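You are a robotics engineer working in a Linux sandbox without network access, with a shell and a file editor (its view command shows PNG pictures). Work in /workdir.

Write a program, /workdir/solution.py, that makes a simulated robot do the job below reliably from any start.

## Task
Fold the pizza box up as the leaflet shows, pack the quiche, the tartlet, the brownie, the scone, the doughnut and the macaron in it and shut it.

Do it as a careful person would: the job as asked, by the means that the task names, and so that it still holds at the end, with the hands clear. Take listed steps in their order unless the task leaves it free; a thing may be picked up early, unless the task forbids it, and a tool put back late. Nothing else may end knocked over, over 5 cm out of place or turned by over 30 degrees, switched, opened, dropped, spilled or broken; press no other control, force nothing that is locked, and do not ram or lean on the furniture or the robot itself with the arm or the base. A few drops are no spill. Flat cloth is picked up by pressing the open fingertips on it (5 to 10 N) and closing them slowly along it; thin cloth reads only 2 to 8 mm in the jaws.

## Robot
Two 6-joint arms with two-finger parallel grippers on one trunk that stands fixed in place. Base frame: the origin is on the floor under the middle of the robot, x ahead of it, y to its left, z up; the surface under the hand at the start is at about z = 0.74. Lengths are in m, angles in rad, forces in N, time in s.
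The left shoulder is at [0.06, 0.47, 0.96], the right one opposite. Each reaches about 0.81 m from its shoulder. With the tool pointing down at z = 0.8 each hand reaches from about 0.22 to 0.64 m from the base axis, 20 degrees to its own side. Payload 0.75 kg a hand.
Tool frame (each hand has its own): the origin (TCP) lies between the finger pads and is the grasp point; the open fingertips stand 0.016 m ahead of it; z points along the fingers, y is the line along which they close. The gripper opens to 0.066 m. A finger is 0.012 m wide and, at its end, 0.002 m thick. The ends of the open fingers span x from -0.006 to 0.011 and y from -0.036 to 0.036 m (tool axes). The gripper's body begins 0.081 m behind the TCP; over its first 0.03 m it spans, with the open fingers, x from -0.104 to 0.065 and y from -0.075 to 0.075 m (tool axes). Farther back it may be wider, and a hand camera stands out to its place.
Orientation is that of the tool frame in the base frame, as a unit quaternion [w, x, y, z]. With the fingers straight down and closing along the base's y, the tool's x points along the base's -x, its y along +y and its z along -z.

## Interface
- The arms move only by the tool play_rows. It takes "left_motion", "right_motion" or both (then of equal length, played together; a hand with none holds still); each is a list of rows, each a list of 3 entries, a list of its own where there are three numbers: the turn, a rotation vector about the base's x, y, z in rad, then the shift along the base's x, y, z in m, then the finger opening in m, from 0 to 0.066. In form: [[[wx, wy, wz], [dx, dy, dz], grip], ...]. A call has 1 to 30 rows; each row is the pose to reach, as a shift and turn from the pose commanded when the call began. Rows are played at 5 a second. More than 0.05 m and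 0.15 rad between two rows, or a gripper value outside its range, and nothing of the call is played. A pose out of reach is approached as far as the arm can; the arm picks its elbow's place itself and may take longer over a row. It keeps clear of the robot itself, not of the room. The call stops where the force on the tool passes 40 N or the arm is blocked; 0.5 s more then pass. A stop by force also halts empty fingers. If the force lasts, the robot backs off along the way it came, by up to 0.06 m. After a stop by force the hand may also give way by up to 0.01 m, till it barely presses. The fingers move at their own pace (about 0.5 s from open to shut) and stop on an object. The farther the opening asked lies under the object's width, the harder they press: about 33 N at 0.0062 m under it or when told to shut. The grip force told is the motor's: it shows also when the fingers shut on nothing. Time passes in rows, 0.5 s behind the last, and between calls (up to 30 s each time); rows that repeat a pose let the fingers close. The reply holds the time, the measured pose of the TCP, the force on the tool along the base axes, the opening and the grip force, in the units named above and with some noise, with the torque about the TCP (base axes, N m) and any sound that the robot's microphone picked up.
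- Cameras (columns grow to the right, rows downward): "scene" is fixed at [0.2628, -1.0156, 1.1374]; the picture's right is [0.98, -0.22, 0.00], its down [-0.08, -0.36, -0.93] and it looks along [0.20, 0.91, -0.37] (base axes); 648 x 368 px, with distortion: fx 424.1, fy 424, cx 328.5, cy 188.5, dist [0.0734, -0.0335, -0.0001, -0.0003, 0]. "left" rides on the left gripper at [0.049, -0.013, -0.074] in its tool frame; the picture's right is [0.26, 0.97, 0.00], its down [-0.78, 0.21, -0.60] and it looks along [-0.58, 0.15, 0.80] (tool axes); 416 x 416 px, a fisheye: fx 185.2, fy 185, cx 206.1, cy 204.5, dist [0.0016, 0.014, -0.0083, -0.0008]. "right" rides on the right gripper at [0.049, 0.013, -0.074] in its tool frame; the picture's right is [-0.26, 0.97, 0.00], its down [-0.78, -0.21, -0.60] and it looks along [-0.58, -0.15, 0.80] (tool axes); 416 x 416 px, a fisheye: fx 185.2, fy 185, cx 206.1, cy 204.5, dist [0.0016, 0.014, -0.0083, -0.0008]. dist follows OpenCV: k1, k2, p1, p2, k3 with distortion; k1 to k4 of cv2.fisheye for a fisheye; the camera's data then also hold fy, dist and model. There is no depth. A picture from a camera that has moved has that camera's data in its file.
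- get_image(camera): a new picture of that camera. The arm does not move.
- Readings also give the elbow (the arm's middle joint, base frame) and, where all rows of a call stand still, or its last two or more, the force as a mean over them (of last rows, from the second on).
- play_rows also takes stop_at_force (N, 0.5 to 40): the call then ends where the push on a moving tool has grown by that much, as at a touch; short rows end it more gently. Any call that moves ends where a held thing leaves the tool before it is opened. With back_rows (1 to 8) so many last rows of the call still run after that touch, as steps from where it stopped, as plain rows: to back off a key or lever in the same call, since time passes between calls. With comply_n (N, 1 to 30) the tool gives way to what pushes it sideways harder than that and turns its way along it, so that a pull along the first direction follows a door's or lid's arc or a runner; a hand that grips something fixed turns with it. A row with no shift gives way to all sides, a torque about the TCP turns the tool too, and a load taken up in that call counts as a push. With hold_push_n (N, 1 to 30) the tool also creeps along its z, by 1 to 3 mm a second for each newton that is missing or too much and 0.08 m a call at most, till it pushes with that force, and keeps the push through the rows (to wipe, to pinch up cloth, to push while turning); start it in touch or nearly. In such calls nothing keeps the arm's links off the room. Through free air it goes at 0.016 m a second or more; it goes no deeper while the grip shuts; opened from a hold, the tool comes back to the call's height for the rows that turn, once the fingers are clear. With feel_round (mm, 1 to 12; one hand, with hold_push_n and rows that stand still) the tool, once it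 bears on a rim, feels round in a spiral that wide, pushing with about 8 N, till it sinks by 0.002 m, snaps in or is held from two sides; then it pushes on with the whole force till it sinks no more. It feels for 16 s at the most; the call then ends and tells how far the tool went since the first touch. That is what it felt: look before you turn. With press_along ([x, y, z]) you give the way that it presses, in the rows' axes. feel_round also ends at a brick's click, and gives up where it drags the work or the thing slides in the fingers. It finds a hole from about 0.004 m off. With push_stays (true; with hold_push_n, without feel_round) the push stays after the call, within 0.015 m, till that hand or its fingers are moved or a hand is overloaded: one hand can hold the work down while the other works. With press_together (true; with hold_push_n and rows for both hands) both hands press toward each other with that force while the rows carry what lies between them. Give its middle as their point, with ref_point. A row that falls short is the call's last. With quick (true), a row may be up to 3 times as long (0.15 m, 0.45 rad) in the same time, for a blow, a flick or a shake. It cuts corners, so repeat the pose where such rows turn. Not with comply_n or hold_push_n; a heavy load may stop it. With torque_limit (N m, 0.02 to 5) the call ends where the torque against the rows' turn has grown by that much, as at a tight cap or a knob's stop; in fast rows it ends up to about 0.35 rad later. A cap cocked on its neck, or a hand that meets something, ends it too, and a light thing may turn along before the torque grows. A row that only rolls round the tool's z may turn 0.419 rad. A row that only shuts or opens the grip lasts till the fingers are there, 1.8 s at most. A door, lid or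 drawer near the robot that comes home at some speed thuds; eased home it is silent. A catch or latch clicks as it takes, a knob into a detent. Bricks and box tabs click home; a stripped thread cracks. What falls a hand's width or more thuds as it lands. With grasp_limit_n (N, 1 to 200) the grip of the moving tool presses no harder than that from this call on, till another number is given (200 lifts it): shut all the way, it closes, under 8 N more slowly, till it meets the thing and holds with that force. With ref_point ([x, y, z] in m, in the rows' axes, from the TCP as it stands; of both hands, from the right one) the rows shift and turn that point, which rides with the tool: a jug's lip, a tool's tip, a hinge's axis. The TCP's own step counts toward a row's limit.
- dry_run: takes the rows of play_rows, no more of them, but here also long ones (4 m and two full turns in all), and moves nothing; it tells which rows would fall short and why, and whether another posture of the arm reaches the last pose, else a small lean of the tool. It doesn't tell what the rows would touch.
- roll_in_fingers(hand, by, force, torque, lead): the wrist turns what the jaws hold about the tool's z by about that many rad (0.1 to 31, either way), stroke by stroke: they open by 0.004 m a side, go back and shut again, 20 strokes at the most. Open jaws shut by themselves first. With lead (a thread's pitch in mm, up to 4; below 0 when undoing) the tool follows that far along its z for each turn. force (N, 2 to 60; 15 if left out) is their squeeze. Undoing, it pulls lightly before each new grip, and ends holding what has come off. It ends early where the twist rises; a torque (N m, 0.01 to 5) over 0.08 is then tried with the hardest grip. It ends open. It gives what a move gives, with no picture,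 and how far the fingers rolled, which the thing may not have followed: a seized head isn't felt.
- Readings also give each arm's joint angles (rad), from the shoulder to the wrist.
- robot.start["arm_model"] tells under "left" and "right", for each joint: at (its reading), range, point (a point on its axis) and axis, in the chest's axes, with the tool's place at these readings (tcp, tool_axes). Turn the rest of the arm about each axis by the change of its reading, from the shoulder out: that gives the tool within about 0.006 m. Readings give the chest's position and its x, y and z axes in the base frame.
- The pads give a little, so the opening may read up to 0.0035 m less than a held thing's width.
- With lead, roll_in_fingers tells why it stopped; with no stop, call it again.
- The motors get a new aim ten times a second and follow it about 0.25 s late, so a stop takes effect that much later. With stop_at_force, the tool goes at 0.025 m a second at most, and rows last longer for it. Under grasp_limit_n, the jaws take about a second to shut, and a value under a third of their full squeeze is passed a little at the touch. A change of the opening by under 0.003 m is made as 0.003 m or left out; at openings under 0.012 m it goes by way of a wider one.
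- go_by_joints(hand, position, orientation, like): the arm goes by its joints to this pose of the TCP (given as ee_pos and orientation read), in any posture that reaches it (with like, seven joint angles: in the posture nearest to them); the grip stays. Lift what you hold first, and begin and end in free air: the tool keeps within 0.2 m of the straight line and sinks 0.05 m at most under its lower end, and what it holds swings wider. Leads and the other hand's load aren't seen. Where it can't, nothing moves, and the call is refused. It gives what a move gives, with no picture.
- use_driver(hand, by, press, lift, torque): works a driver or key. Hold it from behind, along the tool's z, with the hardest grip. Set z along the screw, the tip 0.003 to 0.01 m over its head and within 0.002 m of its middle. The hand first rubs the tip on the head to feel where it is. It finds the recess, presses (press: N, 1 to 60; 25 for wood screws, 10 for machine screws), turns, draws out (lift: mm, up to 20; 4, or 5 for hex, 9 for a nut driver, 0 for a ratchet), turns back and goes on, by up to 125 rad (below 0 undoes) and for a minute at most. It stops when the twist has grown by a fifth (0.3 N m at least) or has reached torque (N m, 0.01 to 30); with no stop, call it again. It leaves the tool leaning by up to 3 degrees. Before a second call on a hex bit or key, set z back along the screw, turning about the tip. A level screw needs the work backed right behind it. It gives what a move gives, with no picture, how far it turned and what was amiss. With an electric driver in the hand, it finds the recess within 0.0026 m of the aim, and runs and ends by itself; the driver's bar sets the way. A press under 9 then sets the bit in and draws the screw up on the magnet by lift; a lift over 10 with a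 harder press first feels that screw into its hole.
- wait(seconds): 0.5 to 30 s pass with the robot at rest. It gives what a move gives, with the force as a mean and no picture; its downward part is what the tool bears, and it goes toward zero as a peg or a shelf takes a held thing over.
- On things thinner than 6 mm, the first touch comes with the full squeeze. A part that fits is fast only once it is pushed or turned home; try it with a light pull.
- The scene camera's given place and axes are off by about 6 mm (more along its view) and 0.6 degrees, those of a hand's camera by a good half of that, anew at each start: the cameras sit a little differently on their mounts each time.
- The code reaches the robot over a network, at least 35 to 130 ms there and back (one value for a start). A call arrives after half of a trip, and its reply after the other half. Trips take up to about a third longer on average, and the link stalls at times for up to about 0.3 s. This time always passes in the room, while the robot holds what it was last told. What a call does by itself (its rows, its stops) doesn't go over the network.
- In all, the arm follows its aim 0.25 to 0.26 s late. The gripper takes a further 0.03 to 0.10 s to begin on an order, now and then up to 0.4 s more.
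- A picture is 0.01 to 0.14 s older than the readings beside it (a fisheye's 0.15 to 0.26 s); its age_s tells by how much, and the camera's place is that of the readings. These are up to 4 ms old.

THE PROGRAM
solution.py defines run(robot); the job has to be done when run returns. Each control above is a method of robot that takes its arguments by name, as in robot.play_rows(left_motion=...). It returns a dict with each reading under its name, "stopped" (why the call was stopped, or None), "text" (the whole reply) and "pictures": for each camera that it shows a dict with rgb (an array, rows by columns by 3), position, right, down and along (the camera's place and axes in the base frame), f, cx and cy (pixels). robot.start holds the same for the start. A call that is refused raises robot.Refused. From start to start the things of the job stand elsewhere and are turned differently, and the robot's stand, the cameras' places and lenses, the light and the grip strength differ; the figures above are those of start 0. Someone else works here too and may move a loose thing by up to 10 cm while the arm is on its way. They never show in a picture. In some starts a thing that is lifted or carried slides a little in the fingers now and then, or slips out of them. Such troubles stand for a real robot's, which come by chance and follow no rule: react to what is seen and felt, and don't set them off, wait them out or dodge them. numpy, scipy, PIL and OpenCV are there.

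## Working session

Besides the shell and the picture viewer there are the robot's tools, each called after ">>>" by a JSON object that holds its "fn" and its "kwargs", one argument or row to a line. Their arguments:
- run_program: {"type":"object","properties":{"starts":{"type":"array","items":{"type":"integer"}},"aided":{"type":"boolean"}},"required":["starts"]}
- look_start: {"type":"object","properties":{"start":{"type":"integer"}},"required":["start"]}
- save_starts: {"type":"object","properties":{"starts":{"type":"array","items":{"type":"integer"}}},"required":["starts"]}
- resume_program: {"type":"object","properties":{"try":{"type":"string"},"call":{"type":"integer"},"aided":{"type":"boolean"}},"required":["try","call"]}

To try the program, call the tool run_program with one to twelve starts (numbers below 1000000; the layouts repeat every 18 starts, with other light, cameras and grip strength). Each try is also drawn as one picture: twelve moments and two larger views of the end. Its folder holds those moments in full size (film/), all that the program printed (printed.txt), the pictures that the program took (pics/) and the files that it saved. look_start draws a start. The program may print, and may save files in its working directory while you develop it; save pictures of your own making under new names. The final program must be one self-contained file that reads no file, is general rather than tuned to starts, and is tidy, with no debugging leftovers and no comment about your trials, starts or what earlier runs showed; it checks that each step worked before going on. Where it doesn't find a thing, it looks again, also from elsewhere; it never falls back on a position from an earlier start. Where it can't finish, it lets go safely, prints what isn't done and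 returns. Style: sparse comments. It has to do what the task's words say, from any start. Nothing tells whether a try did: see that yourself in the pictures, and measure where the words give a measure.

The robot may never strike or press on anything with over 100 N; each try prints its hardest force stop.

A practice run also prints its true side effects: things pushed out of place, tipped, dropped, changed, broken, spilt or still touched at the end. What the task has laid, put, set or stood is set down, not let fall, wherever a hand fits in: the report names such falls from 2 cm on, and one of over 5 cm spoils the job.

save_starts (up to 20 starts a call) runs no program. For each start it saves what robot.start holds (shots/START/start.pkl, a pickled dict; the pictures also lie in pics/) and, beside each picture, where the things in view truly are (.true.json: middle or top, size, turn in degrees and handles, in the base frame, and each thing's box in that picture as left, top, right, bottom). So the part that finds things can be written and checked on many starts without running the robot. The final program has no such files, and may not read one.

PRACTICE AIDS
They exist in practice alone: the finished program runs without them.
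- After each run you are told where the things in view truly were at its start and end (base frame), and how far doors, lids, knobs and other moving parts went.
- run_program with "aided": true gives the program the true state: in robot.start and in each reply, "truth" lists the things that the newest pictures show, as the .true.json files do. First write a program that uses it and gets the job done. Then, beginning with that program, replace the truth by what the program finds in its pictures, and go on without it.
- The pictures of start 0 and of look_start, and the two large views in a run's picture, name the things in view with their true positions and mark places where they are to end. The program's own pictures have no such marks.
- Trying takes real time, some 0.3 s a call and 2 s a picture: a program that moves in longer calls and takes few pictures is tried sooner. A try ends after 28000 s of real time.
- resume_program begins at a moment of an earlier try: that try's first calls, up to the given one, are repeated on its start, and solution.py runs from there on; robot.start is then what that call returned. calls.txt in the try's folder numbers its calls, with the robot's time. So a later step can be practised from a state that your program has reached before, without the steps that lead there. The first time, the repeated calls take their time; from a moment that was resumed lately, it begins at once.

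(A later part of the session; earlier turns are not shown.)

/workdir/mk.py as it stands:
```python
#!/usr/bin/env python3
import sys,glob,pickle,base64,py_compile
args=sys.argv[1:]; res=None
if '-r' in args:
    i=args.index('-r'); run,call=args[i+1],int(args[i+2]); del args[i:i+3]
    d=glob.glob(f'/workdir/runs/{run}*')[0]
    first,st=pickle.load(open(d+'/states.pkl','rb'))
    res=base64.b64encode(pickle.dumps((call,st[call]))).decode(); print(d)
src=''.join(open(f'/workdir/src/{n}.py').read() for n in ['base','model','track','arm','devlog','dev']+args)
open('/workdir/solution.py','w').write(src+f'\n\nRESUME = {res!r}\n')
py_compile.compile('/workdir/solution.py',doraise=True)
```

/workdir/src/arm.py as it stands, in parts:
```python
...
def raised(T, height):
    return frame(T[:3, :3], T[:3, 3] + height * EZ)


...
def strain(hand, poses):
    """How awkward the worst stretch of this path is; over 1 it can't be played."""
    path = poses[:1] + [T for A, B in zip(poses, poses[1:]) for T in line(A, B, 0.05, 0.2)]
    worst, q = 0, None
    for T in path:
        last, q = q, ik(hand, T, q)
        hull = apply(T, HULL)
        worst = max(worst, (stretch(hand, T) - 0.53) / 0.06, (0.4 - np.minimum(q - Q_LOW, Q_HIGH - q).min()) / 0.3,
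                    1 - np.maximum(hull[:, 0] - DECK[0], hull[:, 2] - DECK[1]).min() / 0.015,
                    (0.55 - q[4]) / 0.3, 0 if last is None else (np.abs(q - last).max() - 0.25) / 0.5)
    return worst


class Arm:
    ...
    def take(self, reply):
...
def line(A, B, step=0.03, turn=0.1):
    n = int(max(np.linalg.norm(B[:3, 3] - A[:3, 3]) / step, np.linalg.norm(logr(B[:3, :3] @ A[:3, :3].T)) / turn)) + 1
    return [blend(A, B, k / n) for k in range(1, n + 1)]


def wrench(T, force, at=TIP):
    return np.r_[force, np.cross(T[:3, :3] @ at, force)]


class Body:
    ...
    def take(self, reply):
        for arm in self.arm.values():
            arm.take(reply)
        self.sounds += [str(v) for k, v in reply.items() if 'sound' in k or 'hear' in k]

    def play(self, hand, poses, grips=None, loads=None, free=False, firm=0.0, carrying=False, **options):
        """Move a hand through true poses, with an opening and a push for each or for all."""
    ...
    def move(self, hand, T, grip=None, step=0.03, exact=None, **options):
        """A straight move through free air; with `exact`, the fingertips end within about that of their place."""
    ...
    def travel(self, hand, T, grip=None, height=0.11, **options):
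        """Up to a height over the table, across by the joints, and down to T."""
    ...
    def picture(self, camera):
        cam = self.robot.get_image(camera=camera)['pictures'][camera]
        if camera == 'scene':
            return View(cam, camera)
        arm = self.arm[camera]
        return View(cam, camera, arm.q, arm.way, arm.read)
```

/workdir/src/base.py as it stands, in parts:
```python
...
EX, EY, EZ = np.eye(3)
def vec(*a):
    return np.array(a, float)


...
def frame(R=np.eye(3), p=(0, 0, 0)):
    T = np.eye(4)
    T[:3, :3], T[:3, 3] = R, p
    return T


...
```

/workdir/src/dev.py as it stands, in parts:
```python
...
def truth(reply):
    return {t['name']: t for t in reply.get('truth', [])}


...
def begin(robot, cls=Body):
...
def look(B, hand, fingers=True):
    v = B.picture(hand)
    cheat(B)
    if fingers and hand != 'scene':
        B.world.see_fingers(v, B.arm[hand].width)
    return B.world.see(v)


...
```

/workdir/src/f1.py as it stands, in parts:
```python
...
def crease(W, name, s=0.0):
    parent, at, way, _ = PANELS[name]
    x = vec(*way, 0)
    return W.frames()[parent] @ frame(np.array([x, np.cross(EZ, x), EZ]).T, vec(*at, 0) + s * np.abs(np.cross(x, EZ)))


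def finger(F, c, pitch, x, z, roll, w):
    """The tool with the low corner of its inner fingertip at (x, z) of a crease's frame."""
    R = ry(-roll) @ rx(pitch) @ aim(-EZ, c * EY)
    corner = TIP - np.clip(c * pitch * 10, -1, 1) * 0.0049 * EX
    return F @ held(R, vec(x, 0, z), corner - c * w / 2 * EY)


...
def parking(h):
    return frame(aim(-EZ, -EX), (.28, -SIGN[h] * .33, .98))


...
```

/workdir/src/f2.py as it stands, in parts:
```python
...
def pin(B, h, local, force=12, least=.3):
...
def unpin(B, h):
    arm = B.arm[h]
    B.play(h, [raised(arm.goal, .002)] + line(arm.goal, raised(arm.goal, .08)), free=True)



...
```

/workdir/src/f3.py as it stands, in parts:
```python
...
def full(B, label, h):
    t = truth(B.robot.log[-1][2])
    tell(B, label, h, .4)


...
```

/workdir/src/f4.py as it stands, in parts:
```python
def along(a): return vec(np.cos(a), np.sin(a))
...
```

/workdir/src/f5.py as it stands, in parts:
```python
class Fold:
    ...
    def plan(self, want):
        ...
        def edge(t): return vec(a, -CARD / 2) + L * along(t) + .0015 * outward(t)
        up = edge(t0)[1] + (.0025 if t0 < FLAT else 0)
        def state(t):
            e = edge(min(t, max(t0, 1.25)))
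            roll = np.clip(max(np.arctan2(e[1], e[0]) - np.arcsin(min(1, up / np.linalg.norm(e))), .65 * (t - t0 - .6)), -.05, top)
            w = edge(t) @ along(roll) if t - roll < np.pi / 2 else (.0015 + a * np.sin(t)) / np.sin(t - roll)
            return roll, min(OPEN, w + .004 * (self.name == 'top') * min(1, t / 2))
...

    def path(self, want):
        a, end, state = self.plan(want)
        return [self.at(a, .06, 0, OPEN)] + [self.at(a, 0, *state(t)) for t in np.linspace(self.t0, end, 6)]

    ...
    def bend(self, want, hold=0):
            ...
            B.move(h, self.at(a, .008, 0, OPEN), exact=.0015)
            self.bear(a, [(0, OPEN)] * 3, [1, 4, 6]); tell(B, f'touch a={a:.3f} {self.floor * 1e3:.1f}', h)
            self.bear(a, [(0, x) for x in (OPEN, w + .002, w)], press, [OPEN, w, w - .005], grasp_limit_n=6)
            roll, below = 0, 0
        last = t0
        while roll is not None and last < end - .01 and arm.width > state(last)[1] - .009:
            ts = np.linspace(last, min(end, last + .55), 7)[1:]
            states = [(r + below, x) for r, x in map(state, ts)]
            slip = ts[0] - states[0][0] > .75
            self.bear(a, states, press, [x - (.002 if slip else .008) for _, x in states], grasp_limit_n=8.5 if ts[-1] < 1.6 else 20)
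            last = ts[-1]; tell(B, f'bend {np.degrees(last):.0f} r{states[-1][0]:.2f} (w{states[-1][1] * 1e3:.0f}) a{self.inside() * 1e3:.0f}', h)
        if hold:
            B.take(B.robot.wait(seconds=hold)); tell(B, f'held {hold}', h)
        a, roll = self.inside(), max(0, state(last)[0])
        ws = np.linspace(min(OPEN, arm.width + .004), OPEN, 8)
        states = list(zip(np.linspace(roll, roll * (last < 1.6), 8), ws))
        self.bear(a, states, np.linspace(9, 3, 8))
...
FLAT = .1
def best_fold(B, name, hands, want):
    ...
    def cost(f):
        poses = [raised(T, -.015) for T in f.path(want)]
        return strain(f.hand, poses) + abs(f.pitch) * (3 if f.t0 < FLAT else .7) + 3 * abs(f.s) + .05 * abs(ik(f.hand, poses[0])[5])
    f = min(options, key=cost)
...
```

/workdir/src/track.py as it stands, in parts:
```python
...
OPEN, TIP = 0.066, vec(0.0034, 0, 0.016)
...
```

```bash
cd /workdir && tail -1 runs/041*/calls.txt && python3 - <<'E'
s=open('src/f5.py').read()
old=s[s.index("        def state(t):\n            e = edge"):s.index("    def path(self")]
new='''        ts = np.linspace(t0, np.pi, 80)
        stuck = np.maximum.accumulate([np.arctan2(e[1], e[0]) - np.arcsin(min(1, up / np.linalg.norm(e))) for e in map(edge, np.minimum(ts, 2.0))])
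        def state(t):
            roll = min(max(np.interp(t, ts, stuck), .65 * (t - t0 - .6)), top)
            w = edge(t) @ along(roll) if t - roll < np.pi / 2 else (.0015 + a * np.sin(t)) / np.sin(t - roll)
            return roll, min(OPEN, w + .004 * (self.name == 'top') * min(1, t / 2))
        locked = ts[(stuck > top) & (ts - top < 1.05)]
        return a, min(want, *locked, top + np.arccos(max(-1, (.003 - a * np.cos(top)) / L))), state

'''
s=s.replace(old,new).replace("slip = ts[0] - states[0][0] > .75","slip = ts[0] - states[0][0] > .95").replace("abs(f.pitch) * (3 if f.t0 < FLAT else .7)","abs(f.pitch) * (8 if f.t0 < FLAT else .7)")
open('src/f5.py','w').write(s)
s=open('src/arm.py').read()
s=s.replace("(0.55 - q[4]) / 0.3,","(0.45 - q[4]) / 0.4,")
open('src/arm.py','w').write(s)
E
cat > src/f6.py <<'E'


def lid_states(W):
    """The outer fingertip's way as it swings the lid over, in the back crease's frame."""
    states = []
    for total in np.r_[0:1.9:.12, 2:3.2:.1]:
        lid = max(min(.3, total / 2), total - 1.57)
        r = np.interp(total, [1.7, 2.2], [.1935, .175])
        corner = .05 * along(total - lid) + r * along(total)
        press = np.interp(total, [0, .6, 1.2], [.003, .003, 0])
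        below = np.interp(total, [0, .3, 1.57, 1.9], [0, .01, .015, 0])
        tip = corner + vec(np.interp(total, [1.6, 2.6], [.0015, 0]) - press, -below + np.interp(total, [1.9, 3], [0, .0015]))
        states.append((total, tip, np.interp(total, [1.7, 2.8], [0, .35])))
    return states


def lid_pose(W, tip, roll, c, pitch):
    return finger(crease(W, 'back'), c, pitch, *(tip - OPEN * along(-roll)), -roll, OPEN)


def swing(B, h):
    W, arm = B.world, B.arm[h]
    S = lid_states(W)
    how = min(itertools.product((-1, 1), np.arange(-.6, .61, .15)), key=lambda k: strain(h, [lid_pose(W, *s[1:], *k) for s in S[::3]]) + abs(k[1]))
    print('swing', how, strain(h, [lid_pose(W, *s[1:], *how) for s in S[::3]]))
    B.travel(h, lid_pose(W, vec(.258, .06), 0, *how), OPEN); look(B, h)
    B.move(h, lid_pose(W, vec(.258, .004), 0, *how), exact=.002); full(B, 'behind', h)
    B.move(h, lid_pose(W, S[0][1] + (0, .004), 0, *how), step=.005); full(B, 'on', h)
    for k in range(1, len(S), 2):
        P = [lid_pose(W, *s[1:], *how) for s in S[k:k + 2]]
        P = line(arm.goal, P[0], .012) + line(P[0], P[-1], .012)
        B.play(h, P); full(B, f'lid {np.degrees(S[k:k + 2][-1][0]):.0f}', h)
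        if k == 13:
            unpin(B, 'left'); B.travel('left', parking('left'))
    T = arm.goal
    for f in (4, 10):
        B.play(h, [T] * 3, loads=wrench(T, -f * EZ)); full(B, f'down {f}', h)
    B.picture('scene')
    B.play(h, line(T, raised(T, .01), .003)); full(B, 'up', h)
    B.move(h, raised(T, .1)); B.picture(h); full(B, 'off', h)
    B.take(B.robot.wait(seconds=10)); full(B, 'later', h)
E
cat > src/e25.py <<'E'


def job(robot):
    B = begin(robot); W = B.world
    for name in ('wing+',):
        for k in range(5):
            t = total(W, name)
            if t > 1.45: break
            want = .72 if t < FLAT else 2.0 if t < .7 else 3.1
            best_fold(B, name, ['right'], want).bend(want)
            if truth(robot.log[-1][2])['pizza box']['centre'][2] > .75: return
    pin(B, 'left', (0, .03))
    swing(B, 'right')
E
./mk.py f1 f2 f3 f4 f5 f6 e25 -r 041 462
```

```text
466 675.9 s get_image
/workdir/runs/041_start15
```

>>> {"fn": "resume_program", "kwargs": {
  "try": "041_start15",
  "call": 462,
  "aided": true
}}

```text
start 15: the program crashed; ended at 791 s after 84 calls; force stops 0; side effects: none; picture: runs/042_start15/film.png
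truly, at the start (base frame, m): pizza box middle [0.385, -0.156, 0.741], turned -178.0 degrees; quiche middle [0.52, 0.246, 0.759], turned 143.0 degrees; pizza box inside top [0.385, -0.158, 0.743], turned -178.0 degrees; tartlet middle [0.454, 0.294, 0.759], turned 143.0 degrees; brownie middle [0.471, 0.18, 0.76], turned 143.0 degrees; scone middle [0.405, 0.229, 0.763], turned 143.0 degrees; doughnut middle [0.422, 0.114, 0.761], turned 143.0 degrees; macaron middle [0.356, 0.163, 0.761], turned 143.0 degrees; pastry board middle [0.438, 0.204, 0.745], turned 143.0 degrees; pizza box right front ear middle [0.26, -0.033, 0.741], turned to -0.0 degrees (shut 90.0, open 0.0); pizza box right side middle [0.263, -0.16, 0.741], turned to 0.0 degrees (shut 90.0, open 0.0); pizza box front wall middle [0.381, -0.03, 0.741], turned to -0.0 degrees (shut 90.0, open 0.0); pizza box inner wall middle [0.379, 0.027, 0.741], turned to 0.0 degrees (shut 90.0, open 0.0); pizza box wall top middle [0.38, -0.001, 0.741], turned to -0.0 degrees (shut 90.0, open 0.0); pizza box right back ear middle [0.267, -0.286, 0.741], turned to 0.0 degrees (shut 90.0, open 0.0); pizza box left front ear middle [0.503, -0.026, 0.741], turned to -0.0 degrees (shut 90.0, open 0.0)
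truly, at the end (base frame, m): pizza box middle [0.404, -0.092, 0.742], turned 170.0 degrees; quiche middle [0.52, 0.246, 0.759], turned 143.0 degrees; pizza box inside top [0.404, -0.094, 0.743], turned 170.0 degrees; tartlet middle [0.454, 0.294, 0.759], turned 143.0 degrees; brownie middle [0.471, 0.18, 0.76], turned 143.0 degrees; scone middle [0.405, 0.229, 0.763], turned 143.0 degrees; doughnut middle [0.422, 0.114, 0.761], turned 143.0 degrees; macaron middle [0.356, 0.163, 0.761], turned 143.0 degrees; pizza box wall top middle [0.421, 0.005, 0.792], turned to 80.9 degrees (shut 90.0, open 0.0); pizza box inner wall middle [0.421, 0.001, 0.768], turned to 98.2 degrees (shut 90.0, open 0.0); pizza box front wall middle [0.422, 0.008, 0.767], turned to 89.5 degrees (shut 90.0, open 0.0); pizza box right side middle [0.309, -0.075, 0.767], turned to 88.7 degrees (shut 90.0, open 0.0); pizza box left side middle [0.5, -0.109, 0.767], turned to 88.7 degrees (shut 90.0, open 0.0); pizza box right back ear middle [0.319, -0.177, 0.767], turned to 88.7 degrees (shut 90.0, open 0.0); pizza box left back ear middle [0.455, -0.201, 0.767], turned to 89.0 degrees (shut 90.0, open 0.0); pizza box back wall middle [0.382, -0.217, 0.741], turned to -0.0 degrees (shut 90.0, open 0.0)
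truly, parts that move: pizza box right front ear turns from 90 (shut) to 0 (open) degrees: -0 at the start, -0 to 89.6 on the way, 89.6 at the end; pizza box right side turns from 90 (shut) to 0 (open) degrees: 0 at the start, 0 to 88.8 on the way, 88.7 at the end; pizza box front wall turns from 90 (shut) to 0 (open) degrees: -0 at the start, -0 to 89.5 on the way, 89.5 at the end; pizza box inner wall turns from 90 (shut) to 0 (open) degrees: 0 at the start, 0 to 98.5 on the way, 98.2 at the end; pizza box wall top turns from 90 (shut) to 0 (open) degrees: -0 at the start, -0 to 80.9 on the way, 80.9 at the end; pizza box right back ear turns from 90 (shut) to 0 (open) degrees: 0 at the start, 0 to 89.4 on the way, 88.7 at the end; pizza box left front ear turns from 90 (shut) to 0 (open) degrees: -0 at the start, -0 to -0 on the way, -0 at the end; pizza box back wall turns from 90 (shut) to 0 (open) degrees: -0.1 at the start, -0.2 to -0 on the way, -0 at the end
1,1) w66 g0 F(3,2,8)
506 bend 62 r0.32 (w54) a22: w+=64 r(1,0,-0) w48 g4 F(5,3,6)
507 bend 93 r0.64 (w43) a24: w+=70 box(417,-101,742,-6,t0) r(-1,-2,-2) w36 g2 F(5,2,6)
509 bend 115 r0.84 (w33) a25: w+=74 r(1,-2,2) w35 g8 F(5,0,14)
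512 off 82/87: w+=40 box(413,-98,741,-7,t0)
fold wing+ right -1 -0.45 -0.01 0.41
517 touch a=0.028 1.0: r(0,-1,1) w66 g0 F(-4,-2,10)
519 bend 70 r0.29 (w52) a25: w+=72 r(-1,-1,-1) w46 g3 F(4,1,7)
520 bend 101 r0.55 (w39) a27: box(408,-94,742,-9,t0) r(1,-2,0) w37 g2 F(5,0,7)
521 bend 115 r0.63 (w31) a26: box(405,-93,742,-10,t0) r(3,-1,2) w32 g6 F(5,0,14)
524 off 81/92: w+=40
529 pin tilt 0.60: s-=89 front=90 top=81 inner=98 l(1,1,-1) w0 g18 F(-2,3,15)
swing (1, np.float64(1.1102230246251565e-16)) 0.2779957847327856
535 behind: fe-=90 r(1,0,0) w66 g0 F(-0,0,-2)
536 on: r(0,-2,-0) w66 g0 F(-1,-2,1)
537 lid 14: lid=6 r(1,-3,0) w66 g0 F(-0,-3,-2)
538 lid 28: lid=13 flap=99 r(1,-5,1) w66 g0 F(-0,-4,-0)
539 lid 41: lid=11 r(1,-2,2) w66 g0 F(0,-0,-1)
540 lid 55: r(0,0,-1) w66 g0 F(-2,-1,1)
541 lid 69: r(0,1,-0) w66 g0 F(-2,-1,-0)
542 lid 83: r(0,1,1) w66 g0 F(-2,-1,-1)
543 lid 96: r(-0,0,1) w66 g0 F(-2,-2,-1)
Traceback (most recent call last):
  File "solution.py", line 868, in run
    job(robot)
    ~~~^^^^^^^
  File "solution.py", line 1412, in job
    swing(B, 'right')
    ~~~~~^^^^^^^^^^^^
  File "solution.py", line 1392, in swing
    unpin(B, 'left'); B.travel('left', parking('left'))
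                      ~~~~~~~~^^^^^^^^^^^^^^^^^^^^^^^^^
  File "solution.py", line 716, in travel
    self.jump(hand, B)
    ~~~~~~~~~^^^^^^^^^
  File "solution.py", line 726, in jump
    self.take(self.robot.go_by_joints(hand=hand, position=C[:3, 3].tolist(), orientation=[w, x, y, z],
              ~~~~~~~~~~~~~~~~~~~~~~~^^^^^^^^^^^^^^^^^^^^^^^^^^^^^^^^^^^^^^^^^^^^^^^^^^^^^^^^^^^^^^^^^
  File "solution.py", line 754, in call
    r = getattr(self.r, name)(**kw)
Refused: it found no way there; nothing moved
```

```bash
cd /workdir; ls; wc -l src/*.py; cat mk.py
```

```text
__pycache__
an1.py
an10.py
an11.py
an12.py
an2.py
an3.py
an4.py
an5.py
an6.py
an7.py
an8.py
an9.py
core.py
dv.py
fit0.pkl
fit0.py
fit1.pkl
fit1.py
geo.py
kin.py
lay.py
map1.py
mk.py
pics
runs
shots
solution.py
src
start0
t1.py
t2.py
t3.py
t4.py
t5.py
v
  198 src/arm.py
  129 src/arm_v1.py
  165 src/base.py
   80 src/dev.py
   53 src/devlog.py
   11 src/e10.py
   22 src/e11.py
    7 src/e12.py
   23 src/e13.py
   20 src/e14.py
   18 src/e15.py
   24 src/e16.py
    6 src/e17.py
   13 src/e18.py
    9 src/e19.py
    6 src/e20.py
    9 src/e21.py
   26 src/e22.py
   16 src/e23.py
   13 src/e24.py
   13 src/e25.py
   47 src/exp1.py
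   45 src/exp2.py
   26 src/exp3.py
   26 src/exp4.py
   33 src/exp5.py
   29 src/exp6.py
   70 src/exp7.py
   73 src/exp8.py
   25 src/exp9.py
  121 src/f1.py
   75 src/f2.py
   87 src/f3.py
   92 src/f4.py
  113 src/f5.py
   41 src/f6.py
  101 src/model.py
  273 src/track.py
 2138 total
#!/usr/bin/env python3
import sys,glob,pickle,base64,py_compile
args=sys.argv[1:]; res=None
if '-r' in args:
    i=args.index('-r'); run,call=args[i+1],int(args[i+2]); del args[i:i+3]
    d=glob.glob(f'/workdir/runs/{run}*')[0]
    first,st=pickle.load(open(d+'/states.pkl','rb'))
    res=base64.b64encode(pickle.dumps((call,st[call]))).decode(); print(d)
src=''.join(open(f'/workdir/src/{n}.py').read() for n in ['base','model','track','arm','devlog','dev']+args)
open('/workdir/solution.py','w').write(src+f'\n\nRESUME = {res!r}\n')
py_compile.compile('/workdir/solution.py',doraise=True)
```

```bash
cd /workdir; cat src/base.py src/model.py
```

```text
import re
import numpy as np
import cv2
from scipy.spatial.transform import Rotation as Rot

HANDS = ('left', 'right')
SIGN = {'left': -1.0, 'right': 1.0}
SHOULDER = {'left': np.array([0.06, 0.47, 0.96]), 'right': np.array([0.06, -0.47, 0.96])}
UPPER, BEND, FORE, HAND = 0.3059, np.arctan2(0.06, 0.3), 0.3, 0.1997
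Q_LOW = np.array([-3.05, -1.81, 0.04, -3.05, -1.83, -3.05])
Q_HIGH = np.array([3.05, 1.22, 3.10, 3.05, 2.19, 3.05])
EX, EY, EZ = np.eye(3)


def vec(*a):
    return np.array(a, float)


def unit(v):
    v = np.asarray(v, float)
    return v / np.linalg.norm(v)


def rotv(w):
    return Rot.from_rotvec(w).as_matrix()


def logr(R):
    return Rot.from_matrix(R).as_rotvec()


def rx(a):
    c, s = np.cos(a), np.sin(a)
    return np.array([[1, 0, 0], [0, c, -s], [0, s, c]])


def ry(a):
    c, s = np.cos(a), np.sin(a)
    return np.array([[c, 0, s], [0, 1, 0], [-s, 0, c]])


def rz(a):
    c, s = np.cos(a), np.sin(a)
    return np.array([[c, -s, 0], [s, c, 0], [0, 0, 1]])


def frame(R=np.eye(3), p=(0, 0, 0)):
    T = np.eye(4)
    T[:3, :3], T[:3, 3] = R, p
    return T


def inv(T):
    return frame(T[:3, :3].T, -T[:3, :3].T @ T[:3, 3])


def apply(T, P):
    return np.asarray(P, float) @ T[:3, :3].T + T[:3, 3]


def wrap(a):
    return (a + np.pi) % (2 * np.pi) - np.pi


def blend(A, B, t):
    return frame(rotv(t * logr(B[:3, :3] @ A[:3, :3].T)) @ A[:3, :3], A[:3, 3] + t * (B[:3, 3] - A[:3, 3]))


def chain(hand, q):
    """Tool pose, and a point on and the direction of each joint's axis."""
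    s = SIGN[hand]
    R0 = rz(s * q[0])
    p0 = SHOULDER[hand]
    p2 = p0 + R0 @ ry(q[1] + BEND) @ EZ * UPPER
    R2 = R0 @ ry(q[1] + q[2] - np.pi / 2)
    p4 = p2 + R2[:, 0] * FORE
    R3 = R2 @ rx(s * q[3])
    R4 = R3 @ ry(q[4])
    T = frame(R4 @ rx(s * q[5]) @ ry(np.pi / 2), p4 + R4[:, 0] * HAND)
    axes = np.array([s * EZ, R0[:, 1], R0[:, 1], s * R2[:, 0], R3[:, 1], s * R4[:, 0]])
    return T, np.array([p0, p0, p2, p4, p4, p4]), axes


def fk(hand, q):
    return chain(hand, q)[0]


def jacobian(hand, q, point=None):
    T, P, A = chain(hand, q)
    return np.vstack([np.cross(A, (T[:3, 3] if point is None else point) - P).T, A.T])


def stretch(hand, T):
    return np.linalg.norm(T[:3, 3] - HAND * T[:3, 2] - SHOULDER[hand])


def ik(hand, T, near=None):
    s = SIGN[hand]
    w = T[:3, 3] - HAND * T[:3, 2] - SHOULDER[hand]
    d = min(np.linalg.norm(w), UPPER + FORE - 1e-4)
    yaw = np.arctan2(w[1], w[0])
    lean = np.arctan2(np.hypot(w[0], w[1]), w[2])
    q1 = lean - np.arccos((UPPER**2 + d * d - FORE**2) / (2 * UPPER * d)) - BEND
    q2 = np.pi - np.arccos((UPPER**2 + FORE**2 - d * d) / (2 * UPPER * FORE)) + BEND
    M = (rz(yaw) @ ry(q1 + q2 - np.pi / 2)).T @ T[:3, :3] @ ry(-np.pi / 2)
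    a, b, c = np.arctan2(M[1, 0], -M[2, 0]), np.arccos(np.clip(M[0, 0], -1, 1)), np.arctan2(M[0, 1], M[0, 2])
    if near is not None and abs(s * a - near[3]) > abs(s * wrap(a + np.pi) - near[3]):
        a, b, c = wrap(a + np.pi), -b, wrap(c + np.pi)
    q = np.array([s * yaw, q1, q2, s * a, b, s * c])
    if near is not None:
        q[5] = near[5] + wrap(q[5] - near[5])
    return q


def rays(cam, uv):
    """Unit rays of pixels, in the camera's axes."""
    x = (np.asarray(uv, float).reshape(-1, 2) - [cam['cx'], cam['cy']]) / [cam['f'], cam['fy']]
    k = cam['dist']
    if cam['model'] == 'fisheye':
        td = np.linalg.norm(x, axis=1)
        t = td.copy()
        for _ in range(8):
            t = td / (1 + k[0] * t**2 + k[1] * t**4 + k[2] * t**6 + k[3] * t**8)
        return np.c_[x * (np.sin(t) / np.maximum(td, 1e-9))[:, None], np.cos(t)]
    p = cv2.undistortPoints(x[:, None], np.eye(3), np.array(k, float))[:, 0]
    d = np.c_[p, np.ones(len(p))]
    return d / np.linalg.norm(d, axis=1)[:, None]


def pixels(cam, q):
    """Pixels of points given in the camera's axes."""
    k = cam['dist']
    if cam['model'] == 'fisheye':
        r = np.hypot(q[:, 0], q[:, 1])
        t = np.minimum(np.arctan2(r, q[:, 2]), 1.45)
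        td = t * (1 + k[0] * t**2 + k[1] * t**4 + k[2] * t**6 + k[3] * t**8)
        x = q[:, :2] * (td / np.maximum(r, 1e-12))[:, None]
    else:
        x = q[:, :2] / np.maximum(q[:, 2:], 1e-3)
        r2 = np.minimum((x**2).sum(1), 1.5)
        a, b = x[:, 0], x[:, 1]
        s = 1 + k[0] * r2 + k[1] * r2**2 + k[4] * r2**3
        x = np.c_[a * s + 2 * k[2] * a * b + k[3] * (r2 + 2 * a * a), b * s + k[2] * (r2 + 2 * b * b) + 2 * k[3] * a * b]
    return x * [cam['f'], cam['fy']] + [cam['cx'], cam['cy']]


def camera_frame(cam):
    M = np.array([cam['right'], cam['down'], cam['along']], float).T
    return frame(Rot.from_matrix(M).as_matrix(), cam['position'])


def tool_frame(reply, hand):
    w, x, y, z = reply[hand + '_orientation']
    return frame(Rot.from_quat([x, y, z, w]).as_matrix(), reply[hand + '_ee_pos'])


def joints(reply, hand):
    return np.delete(np.array(reply[hand + '_joint angles'], float), 2)


def aim(along, camera_side):
    """Tool axes from the way the fingers point and the side that the camera is on."""
    z = unit(along)
    x = unit(camera_side - z * np.dot(camera_side, z))
    return np.array([x, np.cross(z, x), z]).T


# The box's own frame: x toward its left side, y toward its front, z up from the middle of the card.
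TABLE, CARD = 0.74, 0.003


def make_panels():
    def mirrored(points):
        return points + [(-x, y) for x, y in points[::-1]]

    panels = {'base': (None, (0, 0), (1, 0), mirrored([(.0965, -.1015), (.0965, .1015)]))}
    for name, parent, at, way, half in [
            ('front', 'base', .1015, 1, [(.098, .1015), (.098, .1515)]),
            ('top', 'front', .1515, 1, [(.094, .1515), (.094, .1585)]),
            ('inner', 'top', .1585, 1, [(.0935, .1585), (.091, .2058)]),
            ('back', 'base', -.1015, -1, [(.097, -.1515), (.097, -.1015)]),
            ('lid', 'back', -.1515, -1, [(.092, -.345), (.092, -.1515)]),
            ('flap', 'lid', -.345, -1, [(.075, -.3866), (.0874, -.345)])]:
        panels[name] = (parent, (0, at), (0, way), mirrored(half))
    for s, tag in ((1, '+'), (-1, '-')):
        for name, parent, at, way, shape in [
                ('side', 'base', (.0965, 0), (1, 0), [(.0965, -.098), (.1461, -.098), (.1461, .098), (.0965, .098)]),
                ('front ear', 'side' + tag, (.12, .098), (0, 1),
                 [(.0998, .098), (.1461, .098), (.1461, .1325), (.1349, .1575), (.0998, .1575)]),
                ('back ear', 'side' + tag, (.12, -.098), (0, -1),
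                 [(.0995, -.1551), (.1344, -.1551), (.1443, -.1351), (.1443, -.098), (.0995, -.098)]),
                ('wing', 'lid', (.092, -.25), (1, 0),
                 [(.092, -.3384), (.1338, -.3217), (.1338, -.2024), (.1162, -.172), (.1, -.1587), (.092, -.155)])]:
            panels[name + tag] = (parent, (s * at[0], at[1]), (s * way[0], way[1]), [(s * x, y) for x, y in shape[::s]])
    return panels


PANELS = make_panels()
NAMES = list(PANELS)
HINGES = NAMES[1:]
CUT, HOLE, FOLD = range(3)


def lineage(name):
    return [] if name == 'base' else lineage(PANELS[name][0]) + [name]


def make_marks():
    """Points along every edge and crease: panel, kind, hinge, place, outward direction."""
    marks = []

    def add(name, kind, hinge, a, b):
        a, b = vec(*a, 0), vec(*b, 0)
        n = max(1, int(np.linalg.norm(b - a) / 0.005))
        for t in (np.arange(n) + 0.5) / n:
            marks.append((NAMES.index(name), kind, hinge, a + t * (b - a), np.cross(unit(b - a), EZ)))

    for name, (_, _, _, shape) in PANELS.items():
        near = [n for n in HINGES if n == name or PANELS[n][0] == name]
        for a, b in zip(shape, shape[1:] + shape[:1]):
            on = [n for n in near if all(abs(np.dot(np.subtract(p, PANELS[n][1]), PANELS[n][2])) < 1e-4 for p in (a, b))]
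            if on:
                add(name, FOLD, NAMES.index(on[0]), a, b)
            elif name == 'inner' and a[1] == b[1]:
                for x0, x1, y in ((.091, .073, .2058), (.068, .038, .2087), (.033, -.033, .2058),
                                  (-.038, -.068, .2087), (-.073, -.091, .2058)):
                    add(name, CUT, 0, (x0, y), (x1, y))
            else:
                add(name, CUT, 0, a, b)
    for x0, x1 in ((.035, .0715), (-.0715, -.035)):
        slot = [(x0, .092), (x0, .0973), (x1, .0973), (x1, .092)]
        for a, b in zip(slot, slot[1:] + slot[:1]):
            add('base', HOLE, 0, a, b)
    return [np.array(column) for column in zip(*marks)]


MARK_PANEL, MARK_KIND, MARK_HINGE, MARK_AT, MARK_OUT = make_marks()
MOVED_BY = np.array([[h in lineage(n) for h in HINGES] for n in NAMES])


def panel_frames(box, angles):
    """For each panel, the transform from its place in the flat blank to its place in the room."""
    frames = {'base': box}
    for name in HINGES:
        parent, at, way, _ = PANELS[name]
        R = rotv(np.cross(vec(*way, 0), EZ) * angles[name])
        frames[name] = frames[parent] @ frame(R, vec(*at, 0) - R @ vec(*at, 0))
    return frames


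def first_hit(frames, eye, directions, skip=None):
    """Distance along each ray to the nearest panel."""
    best = np.full(len(directions), np.inf)
    for k, name in enumerate(NAMES):
        back = inv(frames[name])
        o, d = apply(back, eye), directions @ back[:3, :3].T
        t = (np.sign(o[2]) * CARD / 2 - o[2]) / np.where(np.abs(d[:, 2]) < 1e-9, 1e-9, d[:, 2])
        p = o[:2] + d[:, :2] * t[:, None]
        shape = np.array(PANELS[name][3])
        side = np.roll(shape, -1, 0) - shape
        across = side[:, 0] * (p[:, 1:] - shape[:, 1]) - side[:, 1] * (p[:, :1] - shape[:, 0])
        inside = (t > 0) & (across > 0).all(1)
        if skip is not None:
            inside &= skip != k
        best[inside] = np.minimum(best, t)[inside]
    return best
```

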